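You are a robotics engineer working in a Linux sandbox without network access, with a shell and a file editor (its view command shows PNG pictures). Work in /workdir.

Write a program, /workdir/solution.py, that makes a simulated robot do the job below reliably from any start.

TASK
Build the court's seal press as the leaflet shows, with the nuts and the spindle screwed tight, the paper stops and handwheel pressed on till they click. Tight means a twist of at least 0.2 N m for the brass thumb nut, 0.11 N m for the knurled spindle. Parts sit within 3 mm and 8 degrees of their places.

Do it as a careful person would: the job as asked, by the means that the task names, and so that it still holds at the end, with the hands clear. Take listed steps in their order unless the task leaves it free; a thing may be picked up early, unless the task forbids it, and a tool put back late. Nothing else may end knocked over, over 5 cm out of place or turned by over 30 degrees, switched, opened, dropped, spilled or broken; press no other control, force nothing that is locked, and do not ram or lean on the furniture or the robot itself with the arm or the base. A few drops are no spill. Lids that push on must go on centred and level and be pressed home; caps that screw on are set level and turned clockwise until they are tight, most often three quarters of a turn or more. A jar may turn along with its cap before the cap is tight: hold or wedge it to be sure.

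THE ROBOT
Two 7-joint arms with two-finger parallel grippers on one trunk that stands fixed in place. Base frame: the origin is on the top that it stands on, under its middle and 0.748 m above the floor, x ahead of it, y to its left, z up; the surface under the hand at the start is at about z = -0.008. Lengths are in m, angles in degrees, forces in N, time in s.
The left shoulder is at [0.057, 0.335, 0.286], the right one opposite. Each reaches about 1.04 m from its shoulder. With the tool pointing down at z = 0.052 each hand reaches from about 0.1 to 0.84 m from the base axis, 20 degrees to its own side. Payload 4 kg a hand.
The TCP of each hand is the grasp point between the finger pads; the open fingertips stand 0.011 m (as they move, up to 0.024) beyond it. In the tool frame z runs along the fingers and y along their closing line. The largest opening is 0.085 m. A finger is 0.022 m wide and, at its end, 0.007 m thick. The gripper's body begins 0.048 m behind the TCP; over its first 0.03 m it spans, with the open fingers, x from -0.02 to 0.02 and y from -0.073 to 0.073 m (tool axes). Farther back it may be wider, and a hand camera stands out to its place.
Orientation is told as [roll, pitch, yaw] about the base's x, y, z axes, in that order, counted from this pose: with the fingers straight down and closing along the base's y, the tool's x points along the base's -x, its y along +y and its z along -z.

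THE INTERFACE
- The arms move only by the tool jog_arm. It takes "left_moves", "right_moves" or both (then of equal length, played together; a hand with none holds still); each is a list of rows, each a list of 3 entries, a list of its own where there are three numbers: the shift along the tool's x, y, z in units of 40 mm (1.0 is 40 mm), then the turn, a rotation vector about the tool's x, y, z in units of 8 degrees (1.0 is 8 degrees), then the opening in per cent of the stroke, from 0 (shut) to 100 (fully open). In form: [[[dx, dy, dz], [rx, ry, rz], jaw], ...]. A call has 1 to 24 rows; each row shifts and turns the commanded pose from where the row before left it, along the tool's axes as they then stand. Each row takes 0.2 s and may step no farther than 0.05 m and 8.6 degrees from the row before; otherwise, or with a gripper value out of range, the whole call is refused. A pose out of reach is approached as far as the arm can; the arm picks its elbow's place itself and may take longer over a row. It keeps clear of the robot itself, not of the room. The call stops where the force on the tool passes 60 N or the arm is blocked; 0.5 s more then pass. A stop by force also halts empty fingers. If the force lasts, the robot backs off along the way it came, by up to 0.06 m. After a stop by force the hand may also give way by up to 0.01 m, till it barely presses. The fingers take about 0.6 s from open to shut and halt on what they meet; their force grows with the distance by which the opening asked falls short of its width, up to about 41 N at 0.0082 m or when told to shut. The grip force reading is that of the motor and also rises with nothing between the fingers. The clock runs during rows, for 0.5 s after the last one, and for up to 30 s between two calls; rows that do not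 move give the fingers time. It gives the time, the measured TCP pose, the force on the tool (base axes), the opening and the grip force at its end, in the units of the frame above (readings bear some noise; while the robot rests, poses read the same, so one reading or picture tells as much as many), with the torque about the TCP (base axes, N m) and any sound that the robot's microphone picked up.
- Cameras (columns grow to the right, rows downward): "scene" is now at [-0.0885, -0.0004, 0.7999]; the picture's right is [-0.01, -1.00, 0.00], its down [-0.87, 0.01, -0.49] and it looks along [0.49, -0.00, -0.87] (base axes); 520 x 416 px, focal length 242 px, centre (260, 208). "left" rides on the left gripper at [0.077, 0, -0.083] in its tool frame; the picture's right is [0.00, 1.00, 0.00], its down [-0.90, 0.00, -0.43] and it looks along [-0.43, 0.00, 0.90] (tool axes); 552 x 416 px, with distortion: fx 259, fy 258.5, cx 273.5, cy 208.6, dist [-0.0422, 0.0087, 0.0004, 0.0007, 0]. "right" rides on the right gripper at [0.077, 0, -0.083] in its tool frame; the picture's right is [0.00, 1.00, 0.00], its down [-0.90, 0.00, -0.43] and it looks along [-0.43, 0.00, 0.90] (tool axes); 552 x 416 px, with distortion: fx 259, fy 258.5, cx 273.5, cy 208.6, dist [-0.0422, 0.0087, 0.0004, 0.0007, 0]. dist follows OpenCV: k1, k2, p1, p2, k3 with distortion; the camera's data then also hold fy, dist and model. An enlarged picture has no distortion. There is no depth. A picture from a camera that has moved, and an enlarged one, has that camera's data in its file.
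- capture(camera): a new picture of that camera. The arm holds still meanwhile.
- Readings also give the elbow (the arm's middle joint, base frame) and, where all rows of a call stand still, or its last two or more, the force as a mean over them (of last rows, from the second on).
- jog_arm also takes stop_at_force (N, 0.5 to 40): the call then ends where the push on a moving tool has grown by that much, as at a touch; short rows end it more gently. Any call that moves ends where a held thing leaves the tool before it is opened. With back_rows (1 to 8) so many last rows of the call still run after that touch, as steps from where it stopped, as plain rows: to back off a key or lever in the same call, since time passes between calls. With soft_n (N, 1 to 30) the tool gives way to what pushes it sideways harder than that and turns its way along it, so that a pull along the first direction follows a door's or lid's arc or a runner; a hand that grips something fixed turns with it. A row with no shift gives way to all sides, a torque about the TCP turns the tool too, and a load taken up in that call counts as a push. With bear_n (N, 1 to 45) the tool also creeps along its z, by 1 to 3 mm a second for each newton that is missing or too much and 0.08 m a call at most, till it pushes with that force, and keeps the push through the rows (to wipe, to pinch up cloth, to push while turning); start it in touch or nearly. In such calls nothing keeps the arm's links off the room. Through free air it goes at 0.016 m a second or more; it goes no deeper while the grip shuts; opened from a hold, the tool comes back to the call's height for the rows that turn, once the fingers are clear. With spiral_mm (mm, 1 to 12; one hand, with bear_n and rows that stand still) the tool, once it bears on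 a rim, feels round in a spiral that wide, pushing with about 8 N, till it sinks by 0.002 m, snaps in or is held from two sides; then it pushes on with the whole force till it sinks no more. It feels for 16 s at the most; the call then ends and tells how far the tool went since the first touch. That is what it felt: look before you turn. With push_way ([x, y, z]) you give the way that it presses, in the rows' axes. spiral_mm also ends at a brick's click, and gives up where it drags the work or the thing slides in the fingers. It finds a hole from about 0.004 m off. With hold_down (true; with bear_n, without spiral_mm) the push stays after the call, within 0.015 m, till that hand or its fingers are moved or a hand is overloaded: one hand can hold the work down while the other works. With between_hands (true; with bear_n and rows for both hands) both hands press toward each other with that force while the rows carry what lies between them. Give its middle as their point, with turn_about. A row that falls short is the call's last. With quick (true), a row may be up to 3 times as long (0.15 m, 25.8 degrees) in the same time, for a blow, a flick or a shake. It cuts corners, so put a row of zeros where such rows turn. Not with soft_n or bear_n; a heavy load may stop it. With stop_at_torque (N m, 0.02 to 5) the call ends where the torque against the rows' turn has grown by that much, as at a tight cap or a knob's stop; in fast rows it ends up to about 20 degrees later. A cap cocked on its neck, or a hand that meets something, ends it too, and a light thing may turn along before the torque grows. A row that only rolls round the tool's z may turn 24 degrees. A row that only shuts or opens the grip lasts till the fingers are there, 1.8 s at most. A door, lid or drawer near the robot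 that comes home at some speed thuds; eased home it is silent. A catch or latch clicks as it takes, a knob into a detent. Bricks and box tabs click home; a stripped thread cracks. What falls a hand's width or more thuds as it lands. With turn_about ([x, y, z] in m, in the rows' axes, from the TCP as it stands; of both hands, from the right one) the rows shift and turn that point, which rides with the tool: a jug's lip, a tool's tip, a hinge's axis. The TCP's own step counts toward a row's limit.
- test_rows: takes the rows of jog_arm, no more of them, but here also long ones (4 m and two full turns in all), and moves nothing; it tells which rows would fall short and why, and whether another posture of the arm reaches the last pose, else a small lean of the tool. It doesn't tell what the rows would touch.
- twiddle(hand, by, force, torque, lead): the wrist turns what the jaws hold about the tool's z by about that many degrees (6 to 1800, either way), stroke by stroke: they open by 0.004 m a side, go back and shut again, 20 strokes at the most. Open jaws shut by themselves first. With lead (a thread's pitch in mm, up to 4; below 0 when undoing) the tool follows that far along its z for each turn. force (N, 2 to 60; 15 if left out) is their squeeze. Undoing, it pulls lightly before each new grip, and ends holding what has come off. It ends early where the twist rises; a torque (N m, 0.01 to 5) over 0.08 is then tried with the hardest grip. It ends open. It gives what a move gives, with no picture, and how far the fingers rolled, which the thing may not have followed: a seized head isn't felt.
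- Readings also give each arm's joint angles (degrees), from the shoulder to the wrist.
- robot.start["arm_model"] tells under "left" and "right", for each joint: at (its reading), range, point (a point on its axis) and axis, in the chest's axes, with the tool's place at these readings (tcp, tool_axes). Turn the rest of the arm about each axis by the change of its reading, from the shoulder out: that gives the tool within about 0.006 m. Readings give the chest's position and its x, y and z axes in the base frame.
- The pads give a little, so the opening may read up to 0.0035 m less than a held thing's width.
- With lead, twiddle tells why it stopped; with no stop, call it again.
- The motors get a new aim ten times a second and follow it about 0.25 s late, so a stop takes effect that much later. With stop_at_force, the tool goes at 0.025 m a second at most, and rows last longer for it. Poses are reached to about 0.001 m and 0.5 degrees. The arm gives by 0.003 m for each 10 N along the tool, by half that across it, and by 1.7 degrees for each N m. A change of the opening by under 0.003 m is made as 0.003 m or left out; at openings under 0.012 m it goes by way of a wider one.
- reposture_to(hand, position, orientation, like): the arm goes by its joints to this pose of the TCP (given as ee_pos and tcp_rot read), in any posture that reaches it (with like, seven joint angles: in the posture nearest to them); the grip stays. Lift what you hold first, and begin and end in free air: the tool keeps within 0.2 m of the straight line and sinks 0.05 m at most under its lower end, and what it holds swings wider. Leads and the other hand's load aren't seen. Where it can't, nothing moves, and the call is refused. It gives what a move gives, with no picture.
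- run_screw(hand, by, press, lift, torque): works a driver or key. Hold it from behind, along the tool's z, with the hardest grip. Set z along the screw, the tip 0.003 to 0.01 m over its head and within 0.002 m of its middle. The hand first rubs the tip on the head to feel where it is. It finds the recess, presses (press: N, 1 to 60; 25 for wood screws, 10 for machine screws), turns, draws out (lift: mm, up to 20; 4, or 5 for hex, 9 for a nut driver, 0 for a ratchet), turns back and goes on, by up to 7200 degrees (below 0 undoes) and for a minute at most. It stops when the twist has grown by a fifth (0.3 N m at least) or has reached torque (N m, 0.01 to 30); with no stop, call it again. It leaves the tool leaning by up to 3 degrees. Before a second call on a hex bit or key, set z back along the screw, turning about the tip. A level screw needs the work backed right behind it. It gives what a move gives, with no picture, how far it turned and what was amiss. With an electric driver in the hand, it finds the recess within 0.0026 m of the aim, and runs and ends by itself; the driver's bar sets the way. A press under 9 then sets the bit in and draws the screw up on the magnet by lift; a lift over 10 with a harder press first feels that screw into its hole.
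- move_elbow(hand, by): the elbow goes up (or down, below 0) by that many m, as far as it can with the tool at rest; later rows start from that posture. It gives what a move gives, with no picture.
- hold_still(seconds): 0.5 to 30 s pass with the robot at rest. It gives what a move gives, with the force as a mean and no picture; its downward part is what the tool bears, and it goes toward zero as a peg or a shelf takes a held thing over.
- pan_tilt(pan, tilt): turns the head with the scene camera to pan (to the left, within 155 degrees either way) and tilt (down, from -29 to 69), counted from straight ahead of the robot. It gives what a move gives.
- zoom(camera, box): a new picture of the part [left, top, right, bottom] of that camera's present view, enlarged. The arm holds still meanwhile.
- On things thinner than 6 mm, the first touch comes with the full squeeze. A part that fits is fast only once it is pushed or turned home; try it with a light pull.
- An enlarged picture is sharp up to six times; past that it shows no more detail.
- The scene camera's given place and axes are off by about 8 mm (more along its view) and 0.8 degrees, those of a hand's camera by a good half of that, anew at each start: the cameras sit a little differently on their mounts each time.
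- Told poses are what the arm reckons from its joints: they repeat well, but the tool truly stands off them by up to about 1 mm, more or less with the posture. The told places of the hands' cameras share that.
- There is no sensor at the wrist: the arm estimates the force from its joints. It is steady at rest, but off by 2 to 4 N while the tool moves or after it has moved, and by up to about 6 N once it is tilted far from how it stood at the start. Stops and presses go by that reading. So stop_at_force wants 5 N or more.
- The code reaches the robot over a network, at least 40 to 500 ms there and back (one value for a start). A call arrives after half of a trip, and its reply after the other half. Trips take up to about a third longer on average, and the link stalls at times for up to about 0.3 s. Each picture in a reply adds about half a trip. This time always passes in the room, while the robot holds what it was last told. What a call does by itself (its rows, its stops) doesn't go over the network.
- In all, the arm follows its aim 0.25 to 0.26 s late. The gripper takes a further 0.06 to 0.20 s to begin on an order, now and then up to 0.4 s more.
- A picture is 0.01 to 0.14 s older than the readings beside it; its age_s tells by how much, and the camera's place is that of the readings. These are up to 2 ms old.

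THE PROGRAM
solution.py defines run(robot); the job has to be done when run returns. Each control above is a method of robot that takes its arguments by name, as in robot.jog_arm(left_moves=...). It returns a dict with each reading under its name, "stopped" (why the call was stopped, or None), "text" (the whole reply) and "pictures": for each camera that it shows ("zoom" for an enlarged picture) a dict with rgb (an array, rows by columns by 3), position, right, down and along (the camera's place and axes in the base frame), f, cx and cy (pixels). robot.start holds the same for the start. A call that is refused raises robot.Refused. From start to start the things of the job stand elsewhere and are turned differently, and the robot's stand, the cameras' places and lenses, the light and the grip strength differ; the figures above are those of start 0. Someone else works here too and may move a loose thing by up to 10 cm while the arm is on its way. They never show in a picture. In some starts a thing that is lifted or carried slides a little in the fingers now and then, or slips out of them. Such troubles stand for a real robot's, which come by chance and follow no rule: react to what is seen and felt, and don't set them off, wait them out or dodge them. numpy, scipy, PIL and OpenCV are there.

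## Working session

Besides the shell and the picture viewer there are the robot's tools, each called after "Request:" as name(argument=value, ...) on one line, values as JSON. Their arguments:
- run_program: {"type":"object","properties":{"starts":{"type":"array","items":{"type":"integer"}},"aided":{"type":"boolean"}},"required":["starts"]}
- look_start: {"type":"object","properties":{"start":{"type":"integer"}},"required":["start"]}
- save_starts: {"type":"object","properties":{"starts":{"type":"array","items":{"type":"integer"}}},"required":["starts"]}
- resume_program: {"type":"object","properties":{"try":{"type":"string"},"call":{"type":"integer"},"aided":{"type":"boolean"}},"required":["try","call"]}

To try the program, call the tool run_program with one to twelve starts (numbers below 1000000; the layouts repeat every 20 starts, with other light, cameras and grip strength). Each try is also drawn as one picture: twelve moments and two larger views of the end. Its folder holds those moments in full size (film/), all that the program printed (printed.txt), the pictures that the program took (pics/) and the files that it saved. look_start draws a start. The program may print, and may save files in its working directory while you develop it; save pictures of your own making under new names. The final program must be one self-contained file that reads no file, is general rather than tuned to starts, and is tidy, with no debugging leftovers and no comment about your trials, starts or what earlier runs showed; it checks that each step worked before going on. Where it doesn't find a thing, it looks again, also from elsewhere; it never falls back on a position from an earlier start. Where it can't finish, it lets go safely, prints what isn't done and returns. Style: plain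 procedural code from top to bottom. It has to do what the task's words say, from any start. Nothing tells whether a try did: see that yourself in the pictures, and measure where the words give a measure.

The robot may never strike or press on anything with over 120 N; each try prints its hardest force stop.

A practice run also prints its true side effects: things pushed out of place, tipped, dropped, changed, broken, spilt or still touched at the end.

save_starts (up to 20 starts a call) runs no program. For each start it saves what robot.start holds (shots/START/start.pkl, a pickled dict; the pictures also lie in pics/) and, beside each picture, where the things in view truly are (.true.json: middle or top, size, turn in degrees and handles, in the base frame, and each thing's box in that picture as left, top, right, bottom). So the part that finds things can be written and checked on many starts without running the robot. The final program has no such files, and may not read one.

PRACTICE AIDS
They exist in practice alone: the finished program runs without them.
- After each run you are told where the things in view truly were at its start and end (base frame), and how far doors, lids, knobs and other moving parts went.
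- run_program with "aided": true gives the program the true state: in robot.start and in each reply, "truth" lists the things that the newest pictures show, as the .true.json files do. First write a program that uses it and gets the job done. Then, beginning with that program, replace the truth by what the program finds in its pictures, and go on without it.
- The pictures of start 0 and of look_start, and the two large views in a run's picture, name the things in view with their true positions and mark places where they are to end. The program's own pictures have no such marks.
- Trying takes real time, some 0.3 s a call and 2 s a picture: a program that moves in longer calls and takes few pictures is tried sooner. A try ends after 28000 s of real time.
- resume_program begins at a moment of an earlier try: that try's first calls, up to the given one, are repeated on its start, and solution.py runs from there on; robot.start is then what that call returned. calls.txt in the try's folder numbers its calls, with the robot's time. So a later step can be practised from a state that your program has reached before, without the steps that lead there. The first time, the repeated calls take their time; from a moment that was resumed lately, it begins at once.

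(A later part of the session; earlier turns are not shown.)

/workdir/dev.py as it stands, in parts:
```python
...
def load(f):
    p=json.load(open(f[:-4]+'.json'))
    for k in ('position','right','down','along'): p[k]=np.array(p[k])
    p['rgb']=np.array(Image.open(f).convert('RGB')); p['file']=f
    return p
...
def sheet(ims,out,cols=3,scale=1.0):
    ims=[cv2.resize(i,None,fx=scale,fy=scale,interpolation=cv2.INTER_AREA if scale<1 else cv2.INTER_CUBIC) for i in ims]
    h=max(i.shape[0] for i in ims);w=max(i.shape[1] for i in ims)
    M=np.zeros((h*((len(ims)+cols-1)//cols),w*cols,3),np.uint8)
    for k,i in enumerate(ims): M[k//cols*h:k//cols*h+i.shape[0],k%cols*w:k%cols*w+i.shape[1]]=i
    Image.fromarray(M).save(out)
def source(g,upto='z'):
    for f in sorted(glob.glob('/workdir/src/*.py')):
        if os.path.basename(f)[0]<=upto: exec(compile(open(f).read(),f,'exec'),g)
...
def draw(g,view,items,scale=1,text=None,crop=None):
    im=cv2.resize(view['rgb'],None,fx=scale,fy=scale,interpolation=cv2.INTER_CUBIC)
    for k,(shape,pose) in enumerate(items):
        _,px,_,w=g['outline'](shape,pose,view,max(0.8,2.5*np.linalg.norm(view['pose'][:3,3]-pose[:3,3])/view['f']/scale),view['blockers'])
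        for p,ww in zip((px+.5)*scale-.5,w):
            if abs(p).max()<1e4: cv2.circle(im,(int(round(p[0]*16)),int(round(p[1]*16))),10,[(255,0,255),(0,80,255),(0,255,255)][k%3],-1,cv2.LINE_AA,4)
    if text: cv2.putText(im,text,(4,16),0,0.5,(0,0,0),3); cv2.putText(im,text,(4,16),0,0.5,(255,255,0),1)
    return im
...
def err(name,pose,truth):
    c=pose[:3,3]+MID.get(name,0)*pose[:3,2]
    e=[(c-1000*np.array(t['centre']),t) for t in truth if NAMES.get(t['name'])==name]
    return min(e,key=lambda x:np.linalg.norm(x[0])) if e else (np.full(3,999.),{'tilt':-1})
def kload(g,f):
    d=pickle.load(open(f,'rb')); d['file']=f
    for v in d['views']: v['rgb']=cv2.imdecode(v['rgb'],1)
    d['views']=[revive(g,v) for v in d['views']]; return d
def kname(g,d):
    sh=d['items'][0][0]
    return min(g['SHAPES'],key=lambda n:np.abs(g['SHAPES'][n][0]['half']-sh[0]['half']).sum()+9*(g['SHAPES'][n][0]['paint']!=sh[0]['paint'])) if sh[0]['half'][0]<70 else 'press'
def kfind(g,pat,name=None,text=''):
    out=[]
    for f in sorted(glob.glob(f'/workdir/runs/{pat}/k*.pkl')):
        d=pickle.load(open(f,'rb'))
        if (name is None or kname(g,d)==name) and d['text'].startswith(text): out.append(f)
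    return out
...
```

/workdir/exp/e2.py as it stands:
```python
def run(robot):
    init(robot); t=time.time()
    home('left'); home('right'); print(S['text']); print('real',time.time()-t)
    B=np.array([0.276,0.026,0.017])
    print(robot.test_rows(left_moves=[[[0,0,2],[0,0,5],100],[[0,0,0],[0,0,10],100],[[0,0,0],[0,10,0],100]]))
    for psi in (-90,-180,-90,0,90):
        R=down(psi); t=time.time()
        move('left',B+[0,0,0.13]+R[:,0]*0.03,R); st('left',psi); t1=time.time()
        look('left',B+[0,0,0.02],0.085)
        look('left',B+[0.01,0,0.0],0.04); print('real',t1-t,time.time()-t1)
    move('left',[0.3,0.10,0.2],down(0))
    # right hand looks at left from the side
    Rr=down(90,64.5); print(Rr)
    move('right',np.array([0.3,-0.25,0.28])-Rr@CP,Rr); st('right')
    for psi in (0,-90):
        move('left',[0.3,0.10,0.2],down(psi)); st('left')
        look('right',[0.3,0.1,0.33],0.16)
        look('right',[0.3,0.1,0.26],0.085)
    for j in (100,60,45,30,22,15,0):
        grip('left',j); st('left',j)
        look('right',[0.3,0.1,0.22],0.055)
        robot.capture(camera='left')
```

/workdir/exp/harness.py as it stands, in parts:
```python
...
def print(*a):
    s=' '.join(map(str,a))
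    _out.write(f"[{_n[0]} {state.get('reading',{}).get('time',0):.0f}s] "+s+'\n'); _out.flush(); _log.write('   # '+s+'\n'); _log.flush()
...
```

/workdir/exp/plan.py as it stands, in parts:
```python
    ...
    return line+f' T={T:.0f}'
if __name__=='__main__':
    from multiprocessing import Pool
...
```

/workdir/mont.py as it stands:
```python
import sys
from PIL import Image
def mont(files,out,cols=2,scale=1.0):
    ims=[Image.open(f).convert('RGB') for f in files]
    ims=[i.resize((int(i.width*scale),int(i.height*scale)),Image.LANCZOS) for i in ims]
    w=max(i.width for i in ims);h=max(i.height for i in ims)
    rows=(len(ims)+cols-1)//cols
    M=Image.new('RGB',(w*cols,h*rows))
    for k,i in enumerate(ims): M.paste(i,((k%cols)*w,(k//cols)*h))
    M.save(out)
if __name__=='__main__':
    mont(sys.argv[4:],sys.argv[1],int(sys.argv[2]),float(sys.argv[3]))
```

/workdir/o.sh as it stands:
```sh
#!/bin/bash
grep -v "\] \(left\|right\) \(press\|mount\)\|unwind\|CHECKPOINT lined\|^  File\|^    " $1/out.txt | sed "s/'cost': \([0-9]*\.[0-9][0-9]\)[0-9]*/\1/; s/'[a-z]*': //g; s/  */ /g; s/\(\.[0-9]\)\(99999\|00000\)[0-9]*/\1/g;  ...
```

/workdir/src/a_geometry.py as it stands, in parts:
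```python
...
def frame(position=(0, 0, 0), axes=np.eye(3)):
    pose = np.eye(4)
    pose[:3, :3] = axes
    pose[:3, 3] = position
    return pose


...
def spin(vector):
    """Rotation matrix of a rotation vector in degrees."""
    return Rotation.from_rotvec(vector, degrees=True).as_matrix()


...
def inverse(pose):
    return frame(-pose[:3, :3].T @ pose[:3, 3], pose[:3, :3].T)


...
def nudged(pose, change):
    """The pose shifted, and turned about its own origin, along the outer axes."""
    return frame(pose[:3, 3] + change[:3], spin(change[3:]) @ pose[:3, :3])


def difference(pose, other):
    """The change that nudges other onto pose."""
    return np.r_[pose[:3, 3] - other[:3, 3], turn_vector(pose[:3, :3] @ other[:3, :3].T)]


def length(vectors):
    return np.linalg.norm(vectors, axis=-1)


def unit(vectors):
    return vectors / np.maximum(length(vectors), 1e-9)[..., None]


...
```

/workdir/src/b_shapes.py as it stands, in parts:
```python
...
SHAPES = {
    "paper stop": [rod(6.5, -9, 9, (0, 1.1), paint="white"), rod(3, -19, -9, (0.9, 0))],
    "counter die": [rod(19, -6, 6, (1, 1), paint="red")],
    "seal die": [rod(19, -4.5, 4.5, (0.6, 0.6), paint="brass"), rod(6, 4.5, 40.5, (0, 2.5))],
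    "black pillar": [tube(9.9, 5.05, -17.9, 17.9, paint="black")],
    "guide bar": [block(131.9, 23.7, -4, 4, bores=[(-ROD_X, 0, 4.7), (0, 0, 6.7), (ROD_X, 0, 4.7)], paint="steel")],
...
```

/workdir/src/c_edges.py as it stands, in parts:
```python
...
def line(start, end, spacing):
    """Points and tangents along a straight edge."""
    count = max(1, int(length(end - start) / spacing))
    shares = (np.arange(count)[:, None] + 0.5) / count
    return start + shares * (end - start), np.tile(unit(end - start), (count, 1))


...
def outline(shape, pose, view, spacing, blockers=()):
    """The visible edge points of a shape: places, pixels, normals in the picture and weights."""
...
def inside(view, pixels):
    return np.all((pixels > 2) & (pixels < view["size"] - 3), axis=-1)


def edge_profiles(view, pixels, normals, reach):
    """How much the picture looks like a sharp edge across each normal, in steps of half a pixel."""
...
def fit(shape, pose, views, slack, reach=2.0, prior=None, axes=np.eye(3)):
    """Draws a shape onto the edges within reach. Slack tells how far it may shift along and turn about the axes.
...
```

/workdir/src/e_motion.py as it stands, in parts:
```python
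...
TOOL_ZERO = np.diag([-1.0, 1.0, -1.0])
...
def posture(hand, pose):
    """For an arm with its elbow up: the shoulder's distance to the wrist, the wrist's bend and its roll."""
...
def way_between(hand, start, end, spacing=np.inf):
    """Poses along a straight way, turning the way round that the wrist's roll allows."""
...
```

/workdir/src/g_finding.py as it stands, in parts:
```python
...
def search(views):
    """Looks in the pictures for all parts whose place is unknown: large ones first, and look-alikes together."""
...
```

```bash
cd /workdir && ls -d runs/022*; ./o.sh runs/022_start28 | head -30 | cut -c1-200; python mont.py v/a.png 3 0.75 runs/022_start28/k0080a.jpg runs/022_start28/k0083a.jpg runs/022_start28/k0086a.jpg runs/022_start28/k0093a.jpg runs/022_start28/k0098a.jpg 2>&1 | tail -1; ls runs/022_start28/k00*.jpg
```

```text
runs/022_start21
runs/022_start22
runs/022_start24
runs/022_start27
runs/022_start28
runs/022_start30
runs/022_start34
runs/022_start36
[42 88s] CHECKPOINT paper stop
[48 88s] survey 0.73 [4.75 -1.57 -0.05 0.15 -0.04 -0.74]
[52 123s] inspect right paper stop 0.42 lean 90.6 moved [0.46 -1.11 0.16] settle [0. 0. 0.16] TRUE err [1.1 -0.1 -0.4] tilt 90
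[52 123s] grasp {4.67, 'right', 'lay down', 13.0, 25.0} [0.71 -0. -0.71 5. 0. 20.2 ] tilt 45
[55 130s] last look 0.54 [-0.24 -0.75 -0.01 -0. -0. 0.21]
[59 136s] hold 0.56 0.35 [0.35 0.03 0.38 -0.02 0.21 -0.02] o 12.8 TRUE err [0. 0.3 0.1] tilt 90
[61 148s] short right [19.2 -184.5 226.4 69.2 35.6 -84.4] stopped in row 5 (right hand): the held thing left the tool; the commanded pose is now the measured one
[61 148s] Trying the paper stop again: the right hand fell short: stopped in row 5 (right hand): the held thing left the tool; the commanded pose is now the measured one.
[69 153s] survey 0.73 [-0.01 -0.02 -0.01 -0. -0.01 -0. ]
[69 153s] lost spindle 0.11 0.45
[73 172s] inspect left paper stop 0.5 lean 90.0 moved [-0.48 -0.12 0.25] settle [0. 0. 0.25] TRUE err [0.4 0.7 -0.4] tilt 90
[73 172s] grasp {2.12, 'left', 'pass on', 6.0, 12.0} [-0.97 -0. 0.26 -20.52 0. 26.38] tilt 15
[76 179s] last look 0.57 [-0.35 -0.01 -0. -0. -0. 1.04]
[80 185s] hold 0.32 0.17 [4.52 -0.21 9.64 -0.01 -0.53 -0.04] o 6.0 TRUE err [1. -1.2 -9.4] tilt 90
[80 185s] passing at [0.24 -0.91 -0.34 380. -180. 130. ] [-0.15 0.55 -0.82] 0.35
[83 196s] hold 0.41 0.24 [-0.59 -0.07 -0.49 -0.01 10.05 -0.02] o 6.0 TRUE err [0.5 -6.5 -5.6] tilt 35
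[86 204s] passing 0.2 [-0.16 -0.16 -0.03 -0.05 0.2 0.2 ] TRUE err [0.3 -6.3 -5.6] tilt 35
[93 219s] hold 0.35 0.2 [0.46 0.45 10.01 -0.02 -8.03 -0. ] o 12.8 TRUE err [-0.7 1.5 -12.6] tilt 35
[97 229s] press right 0.73 [-0.04 -0.28 -0.09 0. -0. 0.15]
[98 229s] hold 0.31 0.17 [-0.43 0.29 -0.2 -0.01 -1.07 -0. ] o 12.8 TRUE err [-0.8 8.2 -8.6] tilt 17
[100 236s] short right [0.1 0.4 4.7 -0. 0.1 0.1] stopped in row 6 (right hand): the force on the tool changed by as much as was asked; the commanded pose now lies on the row's line, as far along as th
[100 236s] slid -0.28 [0.3 0.8 1.1] False
[104 240s] seat paper stop 0.04 0.02 [0.05 0.22 -0.27 -0.16 -0.04 -0. ] TRUE err [-5.2 32.9 -3.4] tilt 90
[104 240s] Trying the paper stop again: the paper stop is not on its seat.
[107 249s] seat paper stop 0.03 0.01 [-0.14 0.11 2.81 -0.15 0.01 0. ] TRUE err [-5.4 32.8 -0.3] tilt 90
[114 254s] survey 0.72 [-0.05 -0.28 -0.05 0.01 0.01 0.16]
[118 267s] inspect left paper stop 0.5 lean 89.9 moved [-2.49 -2.52 0.04] settle [0. 0. 0.12] TRUE err [-0.2 1. -0.6] tilt 90
[118 267s] grasp {4.36, 'left', 'lay down', 13.0, 25.0} [0.99 0. -0.13 -0. 0. 20.04] tilt 8
[121 274s] last look 0.58 [-0.34 -0.24 0. 0. 0. -0.21]
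[125 280s] hold 0.44 0.25 [-0.57 0.05 -0.13 0. 0.43 0.02] o 12.8 TRUE err [-0.7 1. -1. ] tilt 90
runs/022_start28/k0052a.jpg
runs/022_start28/k0052b.jpg
runs/022_start28/k0055a.jpg
runs/022_start28/k0059a.jpg
runs/022_start28/k0073a.jpg
runs/022_start28/k0073b.jpg
runs/022_start28/k0076a.jpg
runs/022_start28/k0080a.jpg
runs/022_start28/k0083a.jpg
runs/022_start28/k0086a.jpg
runs/022_start28/k0093a.jpg
runs/022_start28/k0097a.jpg
runs/022_start28/k0098a.jpg
```

```bash
cd /workdir && python mont.py v/a.png 3 0.75 runs/022_start28/k0076a.jpg runs/022_start28/k0080a.jpg runs/022_start28/k0083a.jpg runs/022_start28/k0086a.jpg runs/022_start28/k0093a.jpg runs/022_start28/k0098a.jpg
```

```text
(no output)
```

View /workdir/v/a.png

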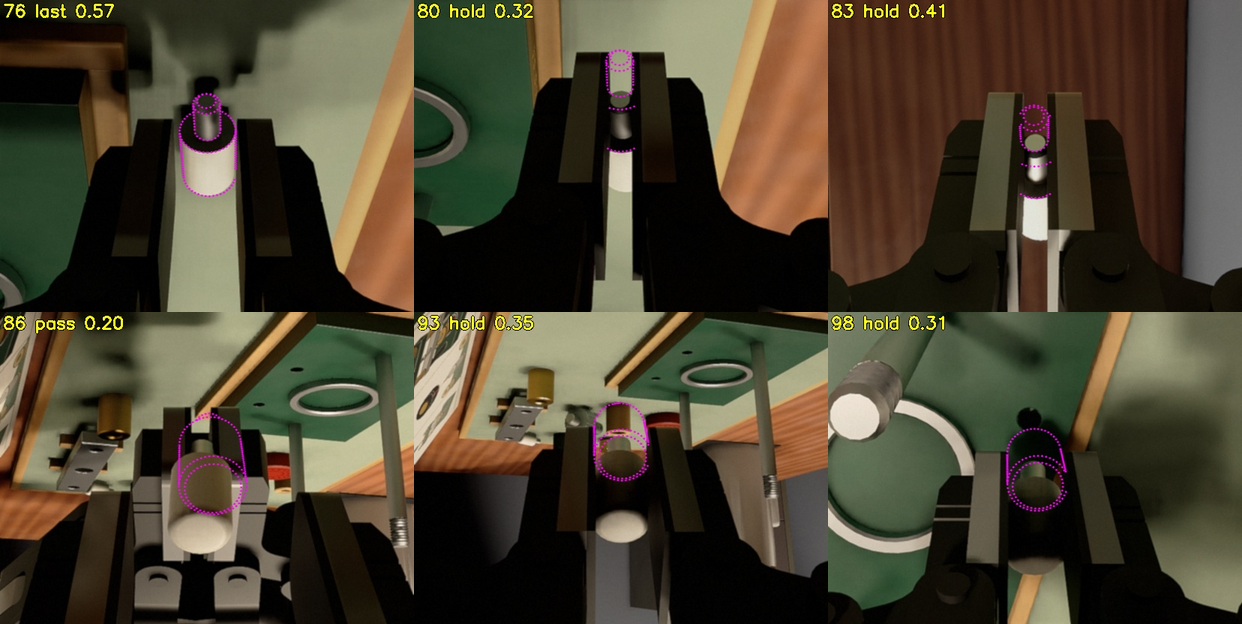

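```bash
cd /workdir && cat > exp/holdset.py <<'EOF'
import os,sys; os.environ['OPENBLAS_NUM_THREADS']='1'
from dev import *
import re,collections
source(globals()); G=globals()
rows=[]
for f in sorted(glob.glob('/workdir/runs/0[12]*/k*.pkl')):
    d=pickle.load(open(f,'rb'))
    if not d['text'].startswith(('hold','pass')) or not d.get('truth'): continue
    n=kname(G,d); pose=d['items'][0][1]
    e,t=err(n,pose,d['truth'])
    call=int(f[-8:-4]); line=[l for l in open(os.path.dirname(f)+'/out.txt') if l.startswith(f'[{call} ') and ('] hold' in l or '] passing 0' in l)]
    ch=None
    if line:
        m=re.search(r'\] (?:hold|passing)[^\[]*\[([^\]]*)\]',line[0])
        if m: ch=np.array(m.group(1).split(),float)
    rows.append((f,n,d['text'],e,ch))
pickle.dump(rows,open('st/holdset.pkl','wb'))
print(collections.Counter((n,t[:4]) for f,n,t,e,c in rows))
for f,n,t,e,c in rows:
    if np.linalg.norm(e)>2.2 or (c is not None and (np.linalg.norm(c[:3])>2.5 or np.linalg.norm(c[3:])>3.5)): print(f[14:],n,t,e.round(1),c.round(1) if c is not None else '')
EOF
PYTHONPATH=$PYTHONPATH:. python exp/holdset.py
```

```text
Counter({('paper stop', 'hold'): 106, ('thumb nut', 'hold'): 58, ('black pillar', 'hold'): 37, ('brass pillar', 'hold'): 36, ('paper stop', 'pass'): 26, ('spindle', 'hold'): 22, ('counter die', 'hold'): 18, ('seal die', 'hold'): 14, ('guide bar', 'hold'): 14, ('bridge', 'hold'): 14, ('handwheel', 'hold'): 10, ('spindle', 'pass'): 5, ('brass pillar', 'pass'): 3, ('black pillar', 'pass'): 3, ('thumb nut', 'pass'): 1})
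018_start0/k0074.pkl paper stop hold 0.40 [-1.7 -0.9 -2. ] [-0.   0.   0.3 -0.  -2.4  0. ]
018_start3/k0170.pkl seal die hold 0.67 [ 0.5 -1.1  2. ] [ 0.6  0.   1.5  0.1 -0.2  0. ]
021_start0/k0466.pkl thumb nut hold 0.15 [-0.7  1.3  8.1] [-1.1  0.  -0.4  0.   0.5 -0. ]
022_start21/k0075.pkl paper stop hold 0.51 [-0.  -1.1 -2.1] [ 0.2  0.1  0.5 -0.  -1.1 -0. ]
022_start21/k0101.pkl paper stop hold 0.51 [-4.3 -2.2 -3.6] [-5.1 -0.1  4.8 -0.  -1.3 -0. ]
022_start21/k0103.pkl paper stop hold 0.45 [-1.7  6.7 -0.8] [ 0.1 -0.   0.  -0.  -0.1 -0. ]
022_start21/k0106.pkl paper stop pass 0.29 [-2.   6.4 -0.6] [-0.  -0.2  0.2 -0.3 -0.2  0.1]
022_start21/k0112.pkl paper stop hold 0.51 [-0.1 -0.4 -0.6] [-5.2 -0.1  5.1 -0.   0.5  0. ]
022_start21/k0143.pkl counter die hold 0.61 [-0.4 -1.4 -2.9] [-2.4  0.1  2.1  0.  -0.5  0. ]
022_start21/k0147.pkl counter die hold 0.62 [ 0.2 -1.4 -2.1] [ 0.6  0.  -0.8 -0.  -0.3 -0. ]
022_start21/k0847.pkl thumb nut hold 0.49 [-0.  -0.6 -3.6] [-0.3  0.1 -0.3 -0.  -0.4 -0. ]
022_start21/k0851.pkl thumb nut hold 0.50 [-0.1 -0.5 -3.9] [ 0.   0.   0.1  0.  -0.5  0. ]
022_start21/k0894.pkl spindle hold 0.57 [0.1 1.2 0.9] [ 0.3 -0.   1.8  0.  -5.3  0. ]
022_start22/k0059.pkl paper stop hold 0.43 [ 2.4 -1.   0.7] [-0.2  0.   0.  -0.   1.1 -0. ]
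022_start22/k0062.pkl paper stop hold 0.49 [ 1.9 -0.1  2.1] [-0.  -0.   0.1 -0.  -0.3 -0. ]
022_start27/k0100.pkl paper stop hold 0.63 [-0.4  1.5 -2. ] [-2.   0.2  2.8  0.   0.   0.1]
022_start28/k0080.pkl paper stop hold 0.32 [ 1.  -1.2 -9.4] [ 4.5 -0.2  9.6 -0.  -0.5 -0. ]
022_start28/k0083.pkl paper stop hold 0.41 [ 0.5 -6.5 -5.6] [-0.6 -0.1 -0.5 -0.  10.  -0. ]
022_start28/k0086.pkl paper stop pass 0.20 [ 0.3 -6.3 -5.6] [-0.2 -0.2 -0.  -0.   0.2  0.2]
022_start28/k0093.pkl paper stop hold 0.35 [ -0.7   1.5 -12.6] [ 0.5  0.4 10.  -0.  -8.  -0. ]
022_start28/k0098.pkl paper stop hold 0.31 [-0.8  8.2 -8.6] [-0.4  0.3 -0.2 -0.  -1.1 -0. ]
022_start30/k0182.pkl seal die hold 0.60 [-0.8  1.6 -3.1] [-1.1 -0.   3.9  0.1  1.7 -0. ]
022_start30/k0186.pkl seal die hold 0.63 [-0.6  1.  -2.6] [ 0.5 -0.1 -0.7  0.  -0.3 -0. ]
022_start30/k0613.pkl thumb nut hold 0.51 [ 2.6  1.5 -1.4] [-1.3 -0.   3.9  0.   1.6  0. ]
022_start34/k0194.pkl seal die hold 0.55 [-1.8 -1.  -3.5] [-0.9  0.   4.3  0.   1.5 -0. ]
022_start34/k0198.pkl seal die hold 0.56 [ 0.9 -0.  -0.3] [ 1.9  0.  -3.8 -0.  -1.9 -0. ]
```

```bash
cd /workdir && cat > exp/holdtest.py <<'EOF'
import os,sys; os.environ['OPENBLAS_NUM_THREADS']='1'
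from dev import *
source(globals()); G=globals()
rows=[r for r in pickle.load(open('st/holdset.pkl','rb')) if r[2].startswith('hold') and r[4] is not None]
def cross(shape,pose,view):
    _,pixels,normals,weights=outline(shape,pose,view,0.5,view['blockers'])
    if len(pixels)<2: return 0,0
    offsets,profiles=edge_profiles(view,pixels,normals,4)
    weights=weights*normals[:,1]**2*inside(view,pixels)
    votes=(profiles*np.exp(-0.5*(offsets/1.5)**2)).max(axis=1)
    return weights@votes,weights.sum()
def one(r):
    f,n,t,e,ch=r; d=kload(G,f); view=d['views'][0]; tool=view['tool']; shape=SHAPES[n]; pose=d['items'][0][1]
    hold=inverse(tool)@pose; prior0=frame(hold[:3,3]-ch[:3],spin(-ch[3:])@hold[:3,:3]); out=[]
    down=unit(-tool[2,:3]*(1,0,1))
    for slide,sw in ((0,0),(4,3),(8,-4)):
        prior=nudged(prior0,np.r_[-slide*down,0,sw,0]); c=[]
        axes=tool[:3,:3]@np.c_[np.cross(Y,down),Y,down]
        for s in (0,3,6,9,12):
            for swing in (0,-8,8):
                guess=tool@nudged(prior,np.r_[s*down,0,swing,0])
                p,sup,_=fit(shape,guess,[view],[0.5,0.3,1.5,0.3,3,0.3],1.5,axes=axes)
                dd=difference(inverse(tool)@p,prior)
                c.append((s,swing,sup,*cross(shape,p,view),length(dd[:3]),dd[4],length(err(n,p,d['truth'])[0]),difference(inverse(tool)@p,prior0)[4]))
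        out.append(c)
    return f,n,np.array(out)
if __name__=='__main__':
    from multiprocessing import Pool
    with Pool(2) as p: res=p.map(one,rows)
    pickle.dump(res,open('st/holdres.pkl','wb'))
EOF
time PYTHONPATH=$PYTHONPATH:. python exp/holdtest.py
cat > exp/holdeval.py <<'EOF'
import pickle,numpy as np
res=pickle.load(open('st/holdres.pkl','rb'))
bad=('022_start28/k008[36]','022_start28/k009','022_start21/k010[36]','022_start21/k0112','022_start21/k08[45]','022_start21/k0147','022_start30/k0186','022_start34/k0198')
import re
res=[r for r in res if not any(re.search(b,r[0]) for b in bad)]
def ev(name,score,show=False):
    E=np.array([[c[np.argmax(score(c))][[7,8]] for c in o] for f,n,o in res])
    print(name,'>2.5:',(E[...,0]>2.5).sum(0),'>4:',(E[...,0]>4).sum(0),'mean',E[...,0].mean(0).round(2),'swing>4',(abs(E[...,1])>4).sum(0),len(E))
    if show:
        for (f,n,o),e in zip(res,E):
            if e[:,0].max()>3: print('  ',f[14:],n,e.T.round(1).tolist(),[round(score(c).max(),2) for c in o])
        for nm in sorted({n for f,n,o in res}): print(nm,np.percentile([score(o[0]).max() for f,n,o in res if n==nm],[0,5,50]).round(2))
for k in (0.004,0.01,0.02):
    ev(f'sup {k}',lambda c:c[:,2]-k*np.hypot(c[:,5],c[:,6]/2))
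    for a in (0,10,30):
        ev(f'cross {k} {a}',lambda c:c[:,3]/(c[:,4]+a)-k*np.hypot(c[:,5],c[:,6]/2))
ev('x',lambda c:c[:,3]/(c[:,4]+10)-0.01*np.hypot(c[:,5],c[:,6]/2),True)
EOF
python exp/holdeval.py
```

```text
sup 0.004 >2.5: [14 13 10] >4: [2 1 1] mean [1.12 1.08 1.06] swing>4 [ 9  9 11] 319
cross 0.004 0 >2.5: [ 8  9 10] >4: [0 0 0] mean [1.05 1.05 1.04] swing>4 [ 5  8 12] 319
cross 0.004 10 >2.5: [ 8  8 10] >4: [0 0 0] mean [1.05 1.04 1.04] swing>4 [ 5  8 12] 319
cross 0.004 30 >2.5: [ 8  8 10] >4: [0 0 0] mean [1.05 1.04 1.04] swing>4 [ 5  8 12] 319
sup 0.01 >2.5: [11 11  9] >4: [2 1 1] mean [1.1  1.05 1.04] swing>4 [ 8  9 11] 319
cross 0.01 0 >2.5: [8 8 9] >4: [0 0 0] mean [1.04 1.04 1.03] swing>4 [ 2  7 11] 319
cross 0.01 10 >2.5: [8 8 9] >4: [0 0 0] mean [1.04 1.04 1.03] swing>4 [ 2  7 11] 319
cross 0.01 30 >2.5: [8 7 9] >4: [0 0 0] mean [1.03 1.02 1.03] swing>4 [ 2  7 11] 319
sup 0.02 >2.5: [ 9  9 10] >4: [0 0 4] mean [1.06 1.02 1.1 ] swing>4 [ 3  9 12] 319
cross 0.02 0 >2.5: [6 7 5] >4: [0 0 1] mean [1.02 1.01 1.03] swing>4 [ 2  7 10] 319
cross 0.02 10 >2.5: [6 7 5] >4: [0 0 1] mean [1.02 1.01 1.03] swing>4 [ 2  7 10] 319
cross 0.02 30 >2.5: [6 7 6] >4: [0 0 2] mean [1.01 1.01 1.06] swing>4 [ 2  7 11] 319
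x >2.5: [8 8 9] >4: [0 0 0] mean [1.04 1.04 1.03] swing>4 [ 2  7 11] 319
   018_start3/k0366.pkl thumb nut [[2.9, 3.1, 3.1], [-1.2, -0.7, -1.3]] [np.float64(0.41), np.float64(0.43), np.float64(0.41)]
   018_start3/k0368.pkl thumb nut [[3.4, 3.7, 3.6], [-3.5, -4.4, -4.2]] [np.float64(0.3), np.float64(0.25), np.float64(0.23)]
   022_start21/k0075.pkl paper stop [[2.6, 3.1, 2.8], [-1.0, -0.3, -1.8]] [np.float64(0.56), np.float64(0.51), np.float64(0.47)]
   022_start22/k0059.pkl paper stop [[2.9, 3.0, 2.8], [1.2, 1.7, 1.9]] [np.float64(0.53), np.float64(0.49), np.float64(0.44)]
black pillar [0.55 0.55 0.61]
brass pillar [0.65 0.65 0.73]
bridge [0.6  0.62 0.67]
counter die [0.63 0.66 0.75]
guide bar [0.62 0.65 0.71]
handwheel [0.44 0.44 0.47]
paper stop [0.44 0.47 0.55]
seal die [0.63 0.64 0.68]
spindle [0.53 0.53 0.62]
thumb nut [0.3  0.54 0.6 ]
real	4m22.403s
user	8m33.076s
sys	0m1.596s
```

```bash
cd /workdir && grep -h "test_rows" runs/*/log.txt | cut -c1-420 | awk 'NR%12==1' | head -6; grep -l test_rows exp/*.py; grep -h "short" runs/022*/out.txt | grep -v "as much as was asked\|left the tool" | cut -c1-230 | head -30
```

```text
exp/e2.py
exp/harness.py
[321 543s] short left [ 31.3 -36.5 230.8 -24.9  74.1 125.7] None
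[321 543s] Trying the brass pillar again: the left hand fell short: out of reach.
[335 564s] short left [ 31.1 -35.9 231.4 -25.1  74.3 126.1] None
[335 564s] Trying the brass pillar again: the left hand fell short: out of reach.
[370 625s] short left [117.9 310.1 114.3   6.1   5.9  15.8] None
[370 625s] Trying the brass pillar again: the left hand fell short: out of reach.
[114 251s] short left [ -37.5 -109.9  -32.8  -11.    -0.8   31.8] None
[114 251s] Trying the paper stop again: the left hand fell short: out of reach.
[129 254s] short right [-36.4 111.4 -32.2  10.9  -1.  -31.8] None
[129 254s] Trying the paper stop again: the right hand fell short: out of reach.
[283 569s] short right [  8.7 -24.4   8.    0.1  -0.1   0.8] None
[290 587s] short right [ 28.7 -43.2   1.9   0.1  -0.2  -0.3] None
[291 591s] short right [ 2.3 -0.2 -2.   0.2  0.4  0.1] None
[354 716s] short left [ 52.5  33.3 219.7  -6.2   2.9  13.8] None
[354 716s] Trying the paper stop again: the left hand fell short: out of reach.
[593 1160s] short left [ 76.6  46.4 236.7 -12.6   6.   16.7] None
[593 1160s] Trying the paper stop again: the left hand fell short: out of reach.
[689 1347s] short right [108.4 -28.7 236.8  -7.1  11.7   9. ] None
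[689 1347s] Trying the paper stop again: the right hand fell short: out of reach.
[221 414s] short left [-5.4  2.6 -2.2  0.5  0.8 -0.3] None
[287 547s] short left [-4.9  2.6 -2.5  0.7  0.6 -0.1] None
[521 1099s] short left [-0.3 -1.3  0.   0.2  0.1 24.3] None
[521 1099s] Trying the thumb nut again: the left hand fell short: out of reach.
[621 1289s] short left [  0.6   1.1   0.2  -0.   -0.2 -53.7] None
[621 1289s] Trying the thumb nut again: the left hand fell short: out of reach.
[246 496s] short right [ 3.1 -4.9  0.7  2.4  1.7 -3.1] None
[246 496s] Trying the black pillar again: the right hand fell short: out of reach.
[260 526s] short right [ 3.3 -5.5  0.7  2.5  2.  -3.1] None
[260 526s] Trying the black pillar again: the right hand fell short: out of reach.
[275 559s] short right [ 3.4 -4.6  1.1  2.2  2.4  1.1] None
```

```bash
cd /workdir && grep -H "left the tool" runs/01[5-9]*/log.txt runs/02*/log.txt | grep -v "#" | sed 's/runs.//; s/.log.txt//; s/ F\[.*//' | cut -c1-150; grep -h "jog_arm" runs/022*/log.txt | grep ">>" | grep -v "as much as was asked\|left the tool\|heard" | sed 's/.*| //; s/ F\[.*o=/ o=/' | grep -i "meet\|short\|reach" | cut -c1-330 | head -14
```

```text
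017_start0:164 t=323.7 jog_arm {'right_moves': 10} | r [ 286.2 -150.6   98. ] [0.0, 0.1, -134.9]
017_start0:<run_path>.Failed: the right hand fell short: stopped in row 5 (right hand): the held thing left the tool; the commanded pose is now the me
018_start0:301 t=567.6 jog_arm {'right_moves': 6} | r [ 394.7 -205.8   97.6] [0.0, 0.0, -165.4]
021_start0:537 t=1301.1 jog_arm {'left_moves': 7} | l [380.2 191.8  83.1] [-0.2, -7.3, -148.4]
022_start21:358 t=605.3 jog_arm {'left_moves': 14} | l [ 262.4 -167.   138.4] [-0.3, 0.3, 86.3]
022_start21:392 t=663.7 jog_arm {'left_moves': 11} | l [ 275.2 -111.2  143.3] [0.2, 0.4, 122.7]
022_start21:519 t=1016.0 jog_arm {'right_moves': 21} | r [ 386.4 -142.9  139.5] [-4.4, 18.4, -91.5]
022_start28:61 t=147.5 jog_arm {'right_moves': 24} | r [171.6 -72.3 320.1] [14.1, 23.3, -101.2]
022_start34:103 t=230.0 jog_arm {'left_moves': 24} | l [284.5 262.3 109.3] [3.3, -8.7, 117.9]
l [ 213.3 -281.4  319.8] [-6.6, 15.7, 84.6] o=84.9 g=0.2 sw=7 q=[72, 33, -9, 62, 7, 69, 14] e=[136, 115, 639] >> left hand out of reach, approached as far as the arm can: row 8 (row 8: the arm would meet the other arm; short by 0.002 m and 8.0 degrees)
l [ 213.4 -281.4  319.4] [-6.6, 15.7, 84.6] o=84.9 g=0.1 sw=7 q=[72, 33, -9, 62, 7, 69, 14] e=[136, 114, 639] >> left hand out of reach, approached as far as the arm can: row 1 (row 1: the arm would meet the other arm; short by 0.002 m and 8.0 degrees)
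l [ 213.2 -280.8  320.5] [-6.4, 15.8, 85.0] o=84.9 g=0.1 sw=19 q=[63, 35, -27, 61, 20, 70, 6] e=[174, 120, 632] >> left hand out of reach, approached as far as the arm can: row 8 (row 8: the arm would meet the other arm; short by 0.002 m and 8.0 degrees)
l [ 213.2 -280.8  320. ] [-6.4, 15.8, 85.1] o=84.9 g=0.1 sw=19 q=[63, 35, -27, 61, 20, 70, 6] e=[174, 119, 632] >> left hand out of reach, approached as far as the arm can: row 1 (row 1: the arm would meet the other arm; short by 0.002 m and 8.0 degrees)
l [351.3 124.2 232.6] [0.9, 6.6, 136.0] o=85.3 g=0.0 sw=7 q=[3, 10, -35, 113, -175, -53, -176] e=[129, 333, 701] >> left hand out of reach, approached as far as the arm can: row 8 (row 8: joint 5, 7 at its end (1 is at the shoulder); short by 0.007 m and 0.0 degrees)
l [412.8 275.9 297.1] [10.3, 3.4, -177.9] o=22.0 g=0.1 sw=7 q=[-39, 8, -44, 103, 175, -66, 176] e=[98, 370, 703] >> left hand out of reach, approached as far as the arm can: row 18 (row 18: joint 5, 7 at its end (1 is at the shoulder); short by 0.012 m and 4.0 degrees)
r [ 413.8 -273.8  298. ] [-10.3, 3.6, 177.9] o=29.6 g=0.0 sw=7 q=[-38, 8, -43, 103, 175, -66, 175] e=[98, -369, 703] >> right hand out of reach, approached as far as the arm can: row 18 (row 18: joint 5, 7 at its end (1 is at the shoulder); short by 0.013 m and 4.0 degrees)
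r [331.3 -32.9 217.1] [-0.1, 0.1, -159.2] o=85.2 g=0.1 sw=56 q=[176, -46, 92, 104, 47, 79, -74] e=[360, -342, 581] >> right hand out of reach, approached as far as the arm can: row 11 (row 11: joint 1 at its end (1 is at the shoulder); short by 0.027 m and 1.0 degrees)
r [221.3 -51.3 211. ] [0.0, 0.2, -140.3] o=85.2 g=0.1 sw=39 q=[176, -32, 92, 118, 35, 65, -60] e=[275, -334, 647] >> right hand out of reach, approached as far as the arm can: row 3 (row 3: joint 1 at its end (1 is at the shoulder); short by 0.017 m and 0.0 degrees)
l [-22.1  75.6 321.8] [-6.4, -26.3, 16.8] o=85.2 g=0.0 sw=-8 q=[-26, -8, -149, 103, 18, 87, 39] e=[-2, 319, 702] >> left hand out of reach, approached as far as the arm can: row 21 (row 21: the arm would meet the robot's body; short by 0.03 m and 7.0 degrees)
l [-21.8  75.6 320.5] [-6.5, -26.2, 16.9] o=85.2 g=0.1 sw=-8 q=[-26, -8, -149, 103, 18, 87, 39] e=[-2, 319, 702] >> left hand out of reach, approached as far as the arm can: row 1 (row 1: the arm would meet the robot's body; short by 0.042 m and 0.0 degrees)
l [-21.9  88.3 321.3] [-14.3, -36.5, 26.2] o=85.2 g=0.1 sw=-59 q=[10, -43, -83, 102, -4, 87, 69] e=[-226, 392, 588] >> left hand out of reach, approached as far as the arm can: row 20 (row 20: the arm would meet the robot's body; short by 0.028 m and 7.0 degrees)
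l [-21.8  88.6 320. ] [-14.3, -36.3, 26.2] o=85.2 g=0.0 sw=-59 q=[10, -43, -83, 102, -4, 87, 69] e=[-226, 392, 588] >> left hand out of reach, approached as far as the arm can: row 1 (row 1: the arm would meet the robot's body; short by 0.038 m and 0.0 degrees)
r [ 22.6  -5.  320.1] [1.8, 31.4, -149.8] o=85.2 g=0.0 sw=5 q=[92, 5, -35, 109, 34, 77, -109] e=[65, -300, 706] >> right hand out of reach, approached as far as the arm can: row 7 (row 7: the arm would meet the robot's body; short by 0.03 m and 4.0 degrees)
```

```bash
cd /workdir && cat > exp/flips.py <<'EOF'
from dev import *
import re,sys
source(globals())
for f in sorted(glob.glob(f'runs/{sys.argv[1]}*/log.txt')):
    last={}
    for l in open(f):
        m=re.match(r'(\d+) t=\S+ (\w+) .*?\| (l|r) \[([^\]]*)\] \[([^\]]*)\].* sw=(\S+) q=\[([^\]]*)\]',l)
        if not m: continue
        h={'l':'left','r':'right'}[m.group(3)]; p=np.array(m.group(4).split(),float); r=np.array(m.group(5).split(','),float); q=np.array(m.group(7).split(','),int)
        T=frame(p,Rotation.from_euler('xyz',r,degrees=True).as_matrix()@TOOL_ZERO)
        odd=q[5]<0 or abs(q[0])>140 or abs(q[2])>140
        if h in last and odd and not last[h][2]:
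            w=[np.round(posture(h,x)).astype(int) for x in [last[h][0]]+way_between(h,last[h][0],T,15)]
            print(f[5:-8],m.group(1),m.group(2),h,last[h][0][:3,3].round(),last[h][1],w[0],'->',p.round(),q,w[-1],'min',np.min(w,0)[:2],'sw',m.group(6))
        last[h]=(T,q,odd)
EOF
PYTHONPATH=$PYTHONPATH:. python exp/flips.py 02 | sed 's/  */ /g'; grep -n -B2 -A6 test_rows exp/e2.py | head -30; grep -rh -A3 "test_rows" runs/00[1-3]*/printed.txt runs/00[1-3]*/calls.txt 2>/dev/null| cut -c1-300 | head
```

```text
022_start21 104 jog_arm left [450. 385. 330.] [-45 18 -50 88 14 81 24] [529 79 -37] -> [349. -61. 188.] [-16 62 -86 136 -48 -38 -80] [286 41 18] min [286 33] sw 67
022_start21 350 jog_arm left [ 184. -244. 88.] [ 111 45 34 120 -176 21 -36] [386 28 -18] -> [378. 153. 170.] [ 8 20 -28 113 -168 -50 -131] [416 49 -61] min [344 3] sw 11
022_start24 93 jog_arm left [ 199. -224. 118.] [ 66 39 -19 92 28 39 -40] [517 36 25] -> [ 227. -172. 90.] [ 18 55 -53 124 -21 -16 -103] [358 35 21] min [358 12] sw 42
022_start24 113 jog_arm left [ 274. -134. 175.] [ 30 37 -54 135 134 48 48] [293 31 -7] -> [413. 276. 297.] [-39 8 -44 103 175 -66 176] [458 67 -1] min [285 7] sw 7
022_start27 128 jog_arm right [273. 133. 175.] [ 44 28 -33 136 145 38 32] [292 31 7] -> [ 414. -274. 298.] [-38 8 -43 103 175 -66 175] [459 67 1] min [284 8] sw 7
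022_start28 81 jog_arm left [182. -83. 85.] [ 51 50 -43 91 34 69 -17] [522 62 -9] -> [ 332. -156. 171.] [ 26 33 -35 126 0 -20 -106] [349 26 -28] min [349 7] sw 20
022_start28 283 jog_arm right [ 450. -385. 329.] [120 -22 110 90 20 82 19] [529 79 37] -> [331. -33. 217.] [176 -46 92 104 47 79 -74] [471 60 -27] min [456 60] sw 56
022_start28 288 jog_arm right [ 448. -385. 330.] [124 -56 65 91 53 110 -19] [526 79 37] -> [252. -98. 210.] [163 -35 84 121 38 68 -56] [383 54 -11] min [383 54] sw 44
022_start28 303 jog_arm right [ 252. -239. 209.] [125 -37 63 133 36 70 -61] [317 53 -7] -> [ 73. -187. 202.] [166 -11 68 134 12 65 -6] [312 64 7] min [294 53] sw 14
022_start28 353 jog_arm left [450. 385. 330.] [ -56 48 -104 88 48 102 -12] [529 79 -37] -> [-22. 76. 322.] [ -26 -8 -149 103 18 87 39] [466 89 -31] min [364 71] sw -8
022_start28 594 move_elbow left [-22. 89. 320.] [ 10 -43 -83 102 -4 87 69] [466 95 -17] -> [-22. 88. 320.] [ -24 -14 -153 103 22 92 26] [466 95 -17] min [466 95] sw -9
022_start30 514 jog_arm left [407. 160. 91.] [ 63 33 11 130 70 34 30] [330 40 -28] -> [414. 173. 91.] [-42 46 -53 131 176 -7 80] [311 37 25] min [273 8] sw 37
022_start30 518 jog_arm left [414. 174. 30.] [-38 56 -47 132 164 3 100] [306 37 5] -> [414. 174. 91.] [-39 44 -49 131 149 -8 108] [311 37 25] min [306 36] sw 33
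022_start30 594 jog_arm left [412. 176. 61.] [-37 49 -45 132 -64 5 -35] [307 37 14] -> [413. 176. 30.] [-41 59 -51 132 -62 -5 -32] [307 37 4] min [306 37] sw 43
022_start30 598 jog_arm left [413. 176. 90.] [-34 40 -39 132 -62 15 -41] [310 37 24] -> [407. 160. 92.] [ 14 50 -60 128 -95 -78 -160] [331 38 -31] min [274 7] sw 43
022_start34 126 jog_arm right [382. 71. 187.] [-16 49 -63 121 -58 6 -58] [369 46 -35] -> [382. 115. 154.] [-10 60 -66 118 -56 -6 -57] [384 44 -30] min [369 44] sw 53
022_start34 242 jog_arm right [ 449. -386. 329.] [-34 14 -32 88 8 80 31] [528 79 38] -> [190. 248. 104.] [ 30 56 -55 114 -44 -17 -87] [407 27 -32] min [365 26] sw 43
022_start34 291 jog_arm right [190. 246. 104.] [ 52 42 -19 116 -134 19 -11] [403 28 -30] -> [176. 318. 125.] [ 63 63 -48 51 -139 -77 34] [ 666 71 -125] min [403 19] sw 44
022_start34 313 jog_arm right [ 450. -385. 334.] [-6 11 3 89 0 80 39] [531 80 37] -> [189. 248. 106.] [ 25 64 -67 114 -58 -27 -68] [405 28 -32] min [365 26] sw 57
022_start34 328 jog_arm right [188. 248. 104.] [ 48 43 -25 115 -141 16 -2] [405 28 -31] -> [176. 319. 126.] [ 62 63 -50 51 -138 -77 34] [ 666 71 -126] min [405 19] sw 45
022_start34 356 jog_arm right [190. 247. 104.] [ 50 42 -22 115 -137 17 -6] [405 28 -31] -> [177. 319. 126.] [ 62 63 -50 51 -137 -78 33] [ 668 72 -126] min [405 19] sw 46
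022_start34 376 jog_arm right [178. 313. 51.] [ 49 56 -30 102 -140 10 5] [471 27 -37] -> [179. 313. 122.] [ 43 50 -40 101 -138 -1 2] [475 25 -57] min [471 25] sw 31
3-    home('left'); home('right'); print(S['text']); print('real',time.time()-t)
4-    B=np.array([0.276,0.026,0.017])
5:    print(robot.test_rows(left_moves=[[[0,0,2],[0,0,5],100],[[0,0,0],[0,0,10],100],[[0,0,0],[0,10,0],100]]))
6-    for psi in (-90,-180,-90,0,90):
7-        R=down(psi); t=time.time()
8-        move('left',B+[0,0,0.13]+R[:,0]*0.03,R); st('left',psi); t1=time.time()
9-        look('left',B+[0,0,0.02],0.085)
10-        look('left',B+[0.01,0,0.0],0.04); print('real',t1-t,time.time()-t1)
11-    move('left',[0.3,0.10,0.2],down(0))
```

```bash
cd /workdir && cat > exp/t.py <<'EOF'
from dev import *
source(globals()); G=globals()
ims=[]
for f in kfind(G,'022*','counter die','counter')[:3]+kfind(G,'022*','handwheel','handw')[:1]:
    d=kload(G,f); ims.append(d['views'][0]['rgb'])
sheet(ims,'v/a.png',4,0.6)
EOF
PYTHONPATH=$PYTHONPATH:. python exp/t.py; grep -h -B6 "no room to fit" runs/022*/out.txt | cut -c1-200
```

```text
[236 432s] last look 0.76 [-0.07  0.03 -0.01 -0.01  0.    0.  ]
[240 437s] hold 0.63 0.52 [-1.11 -0.16 -0.72  0.12 -0.64 -0.05] o 18.9 TRUE err [ 0.7  0.1 -0.3] tilt 0
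[240 437s] passing at [  0.     0.77  -0.64 300.    90.   260.  ] [ 0.   -0.95  0.31] 0.94
[242 444s] hold 0.65 0.5 [-0.17 -0.06  0.42  0.04  0.6  -0.02] o 18.9 TRUE err [ 0.3  0.1 -0.1] tilt 72
[246 456s] passing 0.56 [ 0.53  0.54  0.31 -0.11  0.09  0.3 ] TRUE err [-0.6  0.4  0.3] tilt 72
[252 466s] hold 0.55 0.45 [ 0.37 -0.12 -0.23  0.01 -0.27  0.  ] o 18.9 TRUE err [-0.1  0.8 -0.4] tilt 72
[252 466s] Trying the black pillar again: there is no room to fit the black pillar.
--
[373 779s] last look 0.57 [-0.41  0.46 -0.02 -0.01  0.01 -0.  ]
[377 785s] hold 0.62 0.45 [-0.54  0.    0.74  0.   -0.29 -0.  ] o 18.700000000000003 TRUE err [0.2 1.4 0.7] tilt 0
[377 785s] passing at [ -0.22   0.84  -0.5  380.   180.   190.  ] [ 0.25 -0.93 -0.25] 0.88
[380 796s] hold 0.62 0.51 [-0.09 -0.    0.17 -0.    0.6   0.  ] o 18.700000000000003 TRUE err [ 0.2  0.8 -0.7] tilt 105
[384 806s] passing 0.68 [ 0.2   0.47  0.57 -0.14 -0.12  0.28] TRUE err [ 0.4  1.2 -0.5] tilt 105
[390 817s] hold 0.65 0.52 [-0.17 -0.01 -0.94  0.02 -0.39  0.  ] o 18.700000000000003 TRUE err [-0.1  1.8 -0.9] tilt 105
[390 817s] Trying the black pillar again: there is no room to fit the black pillar.
```

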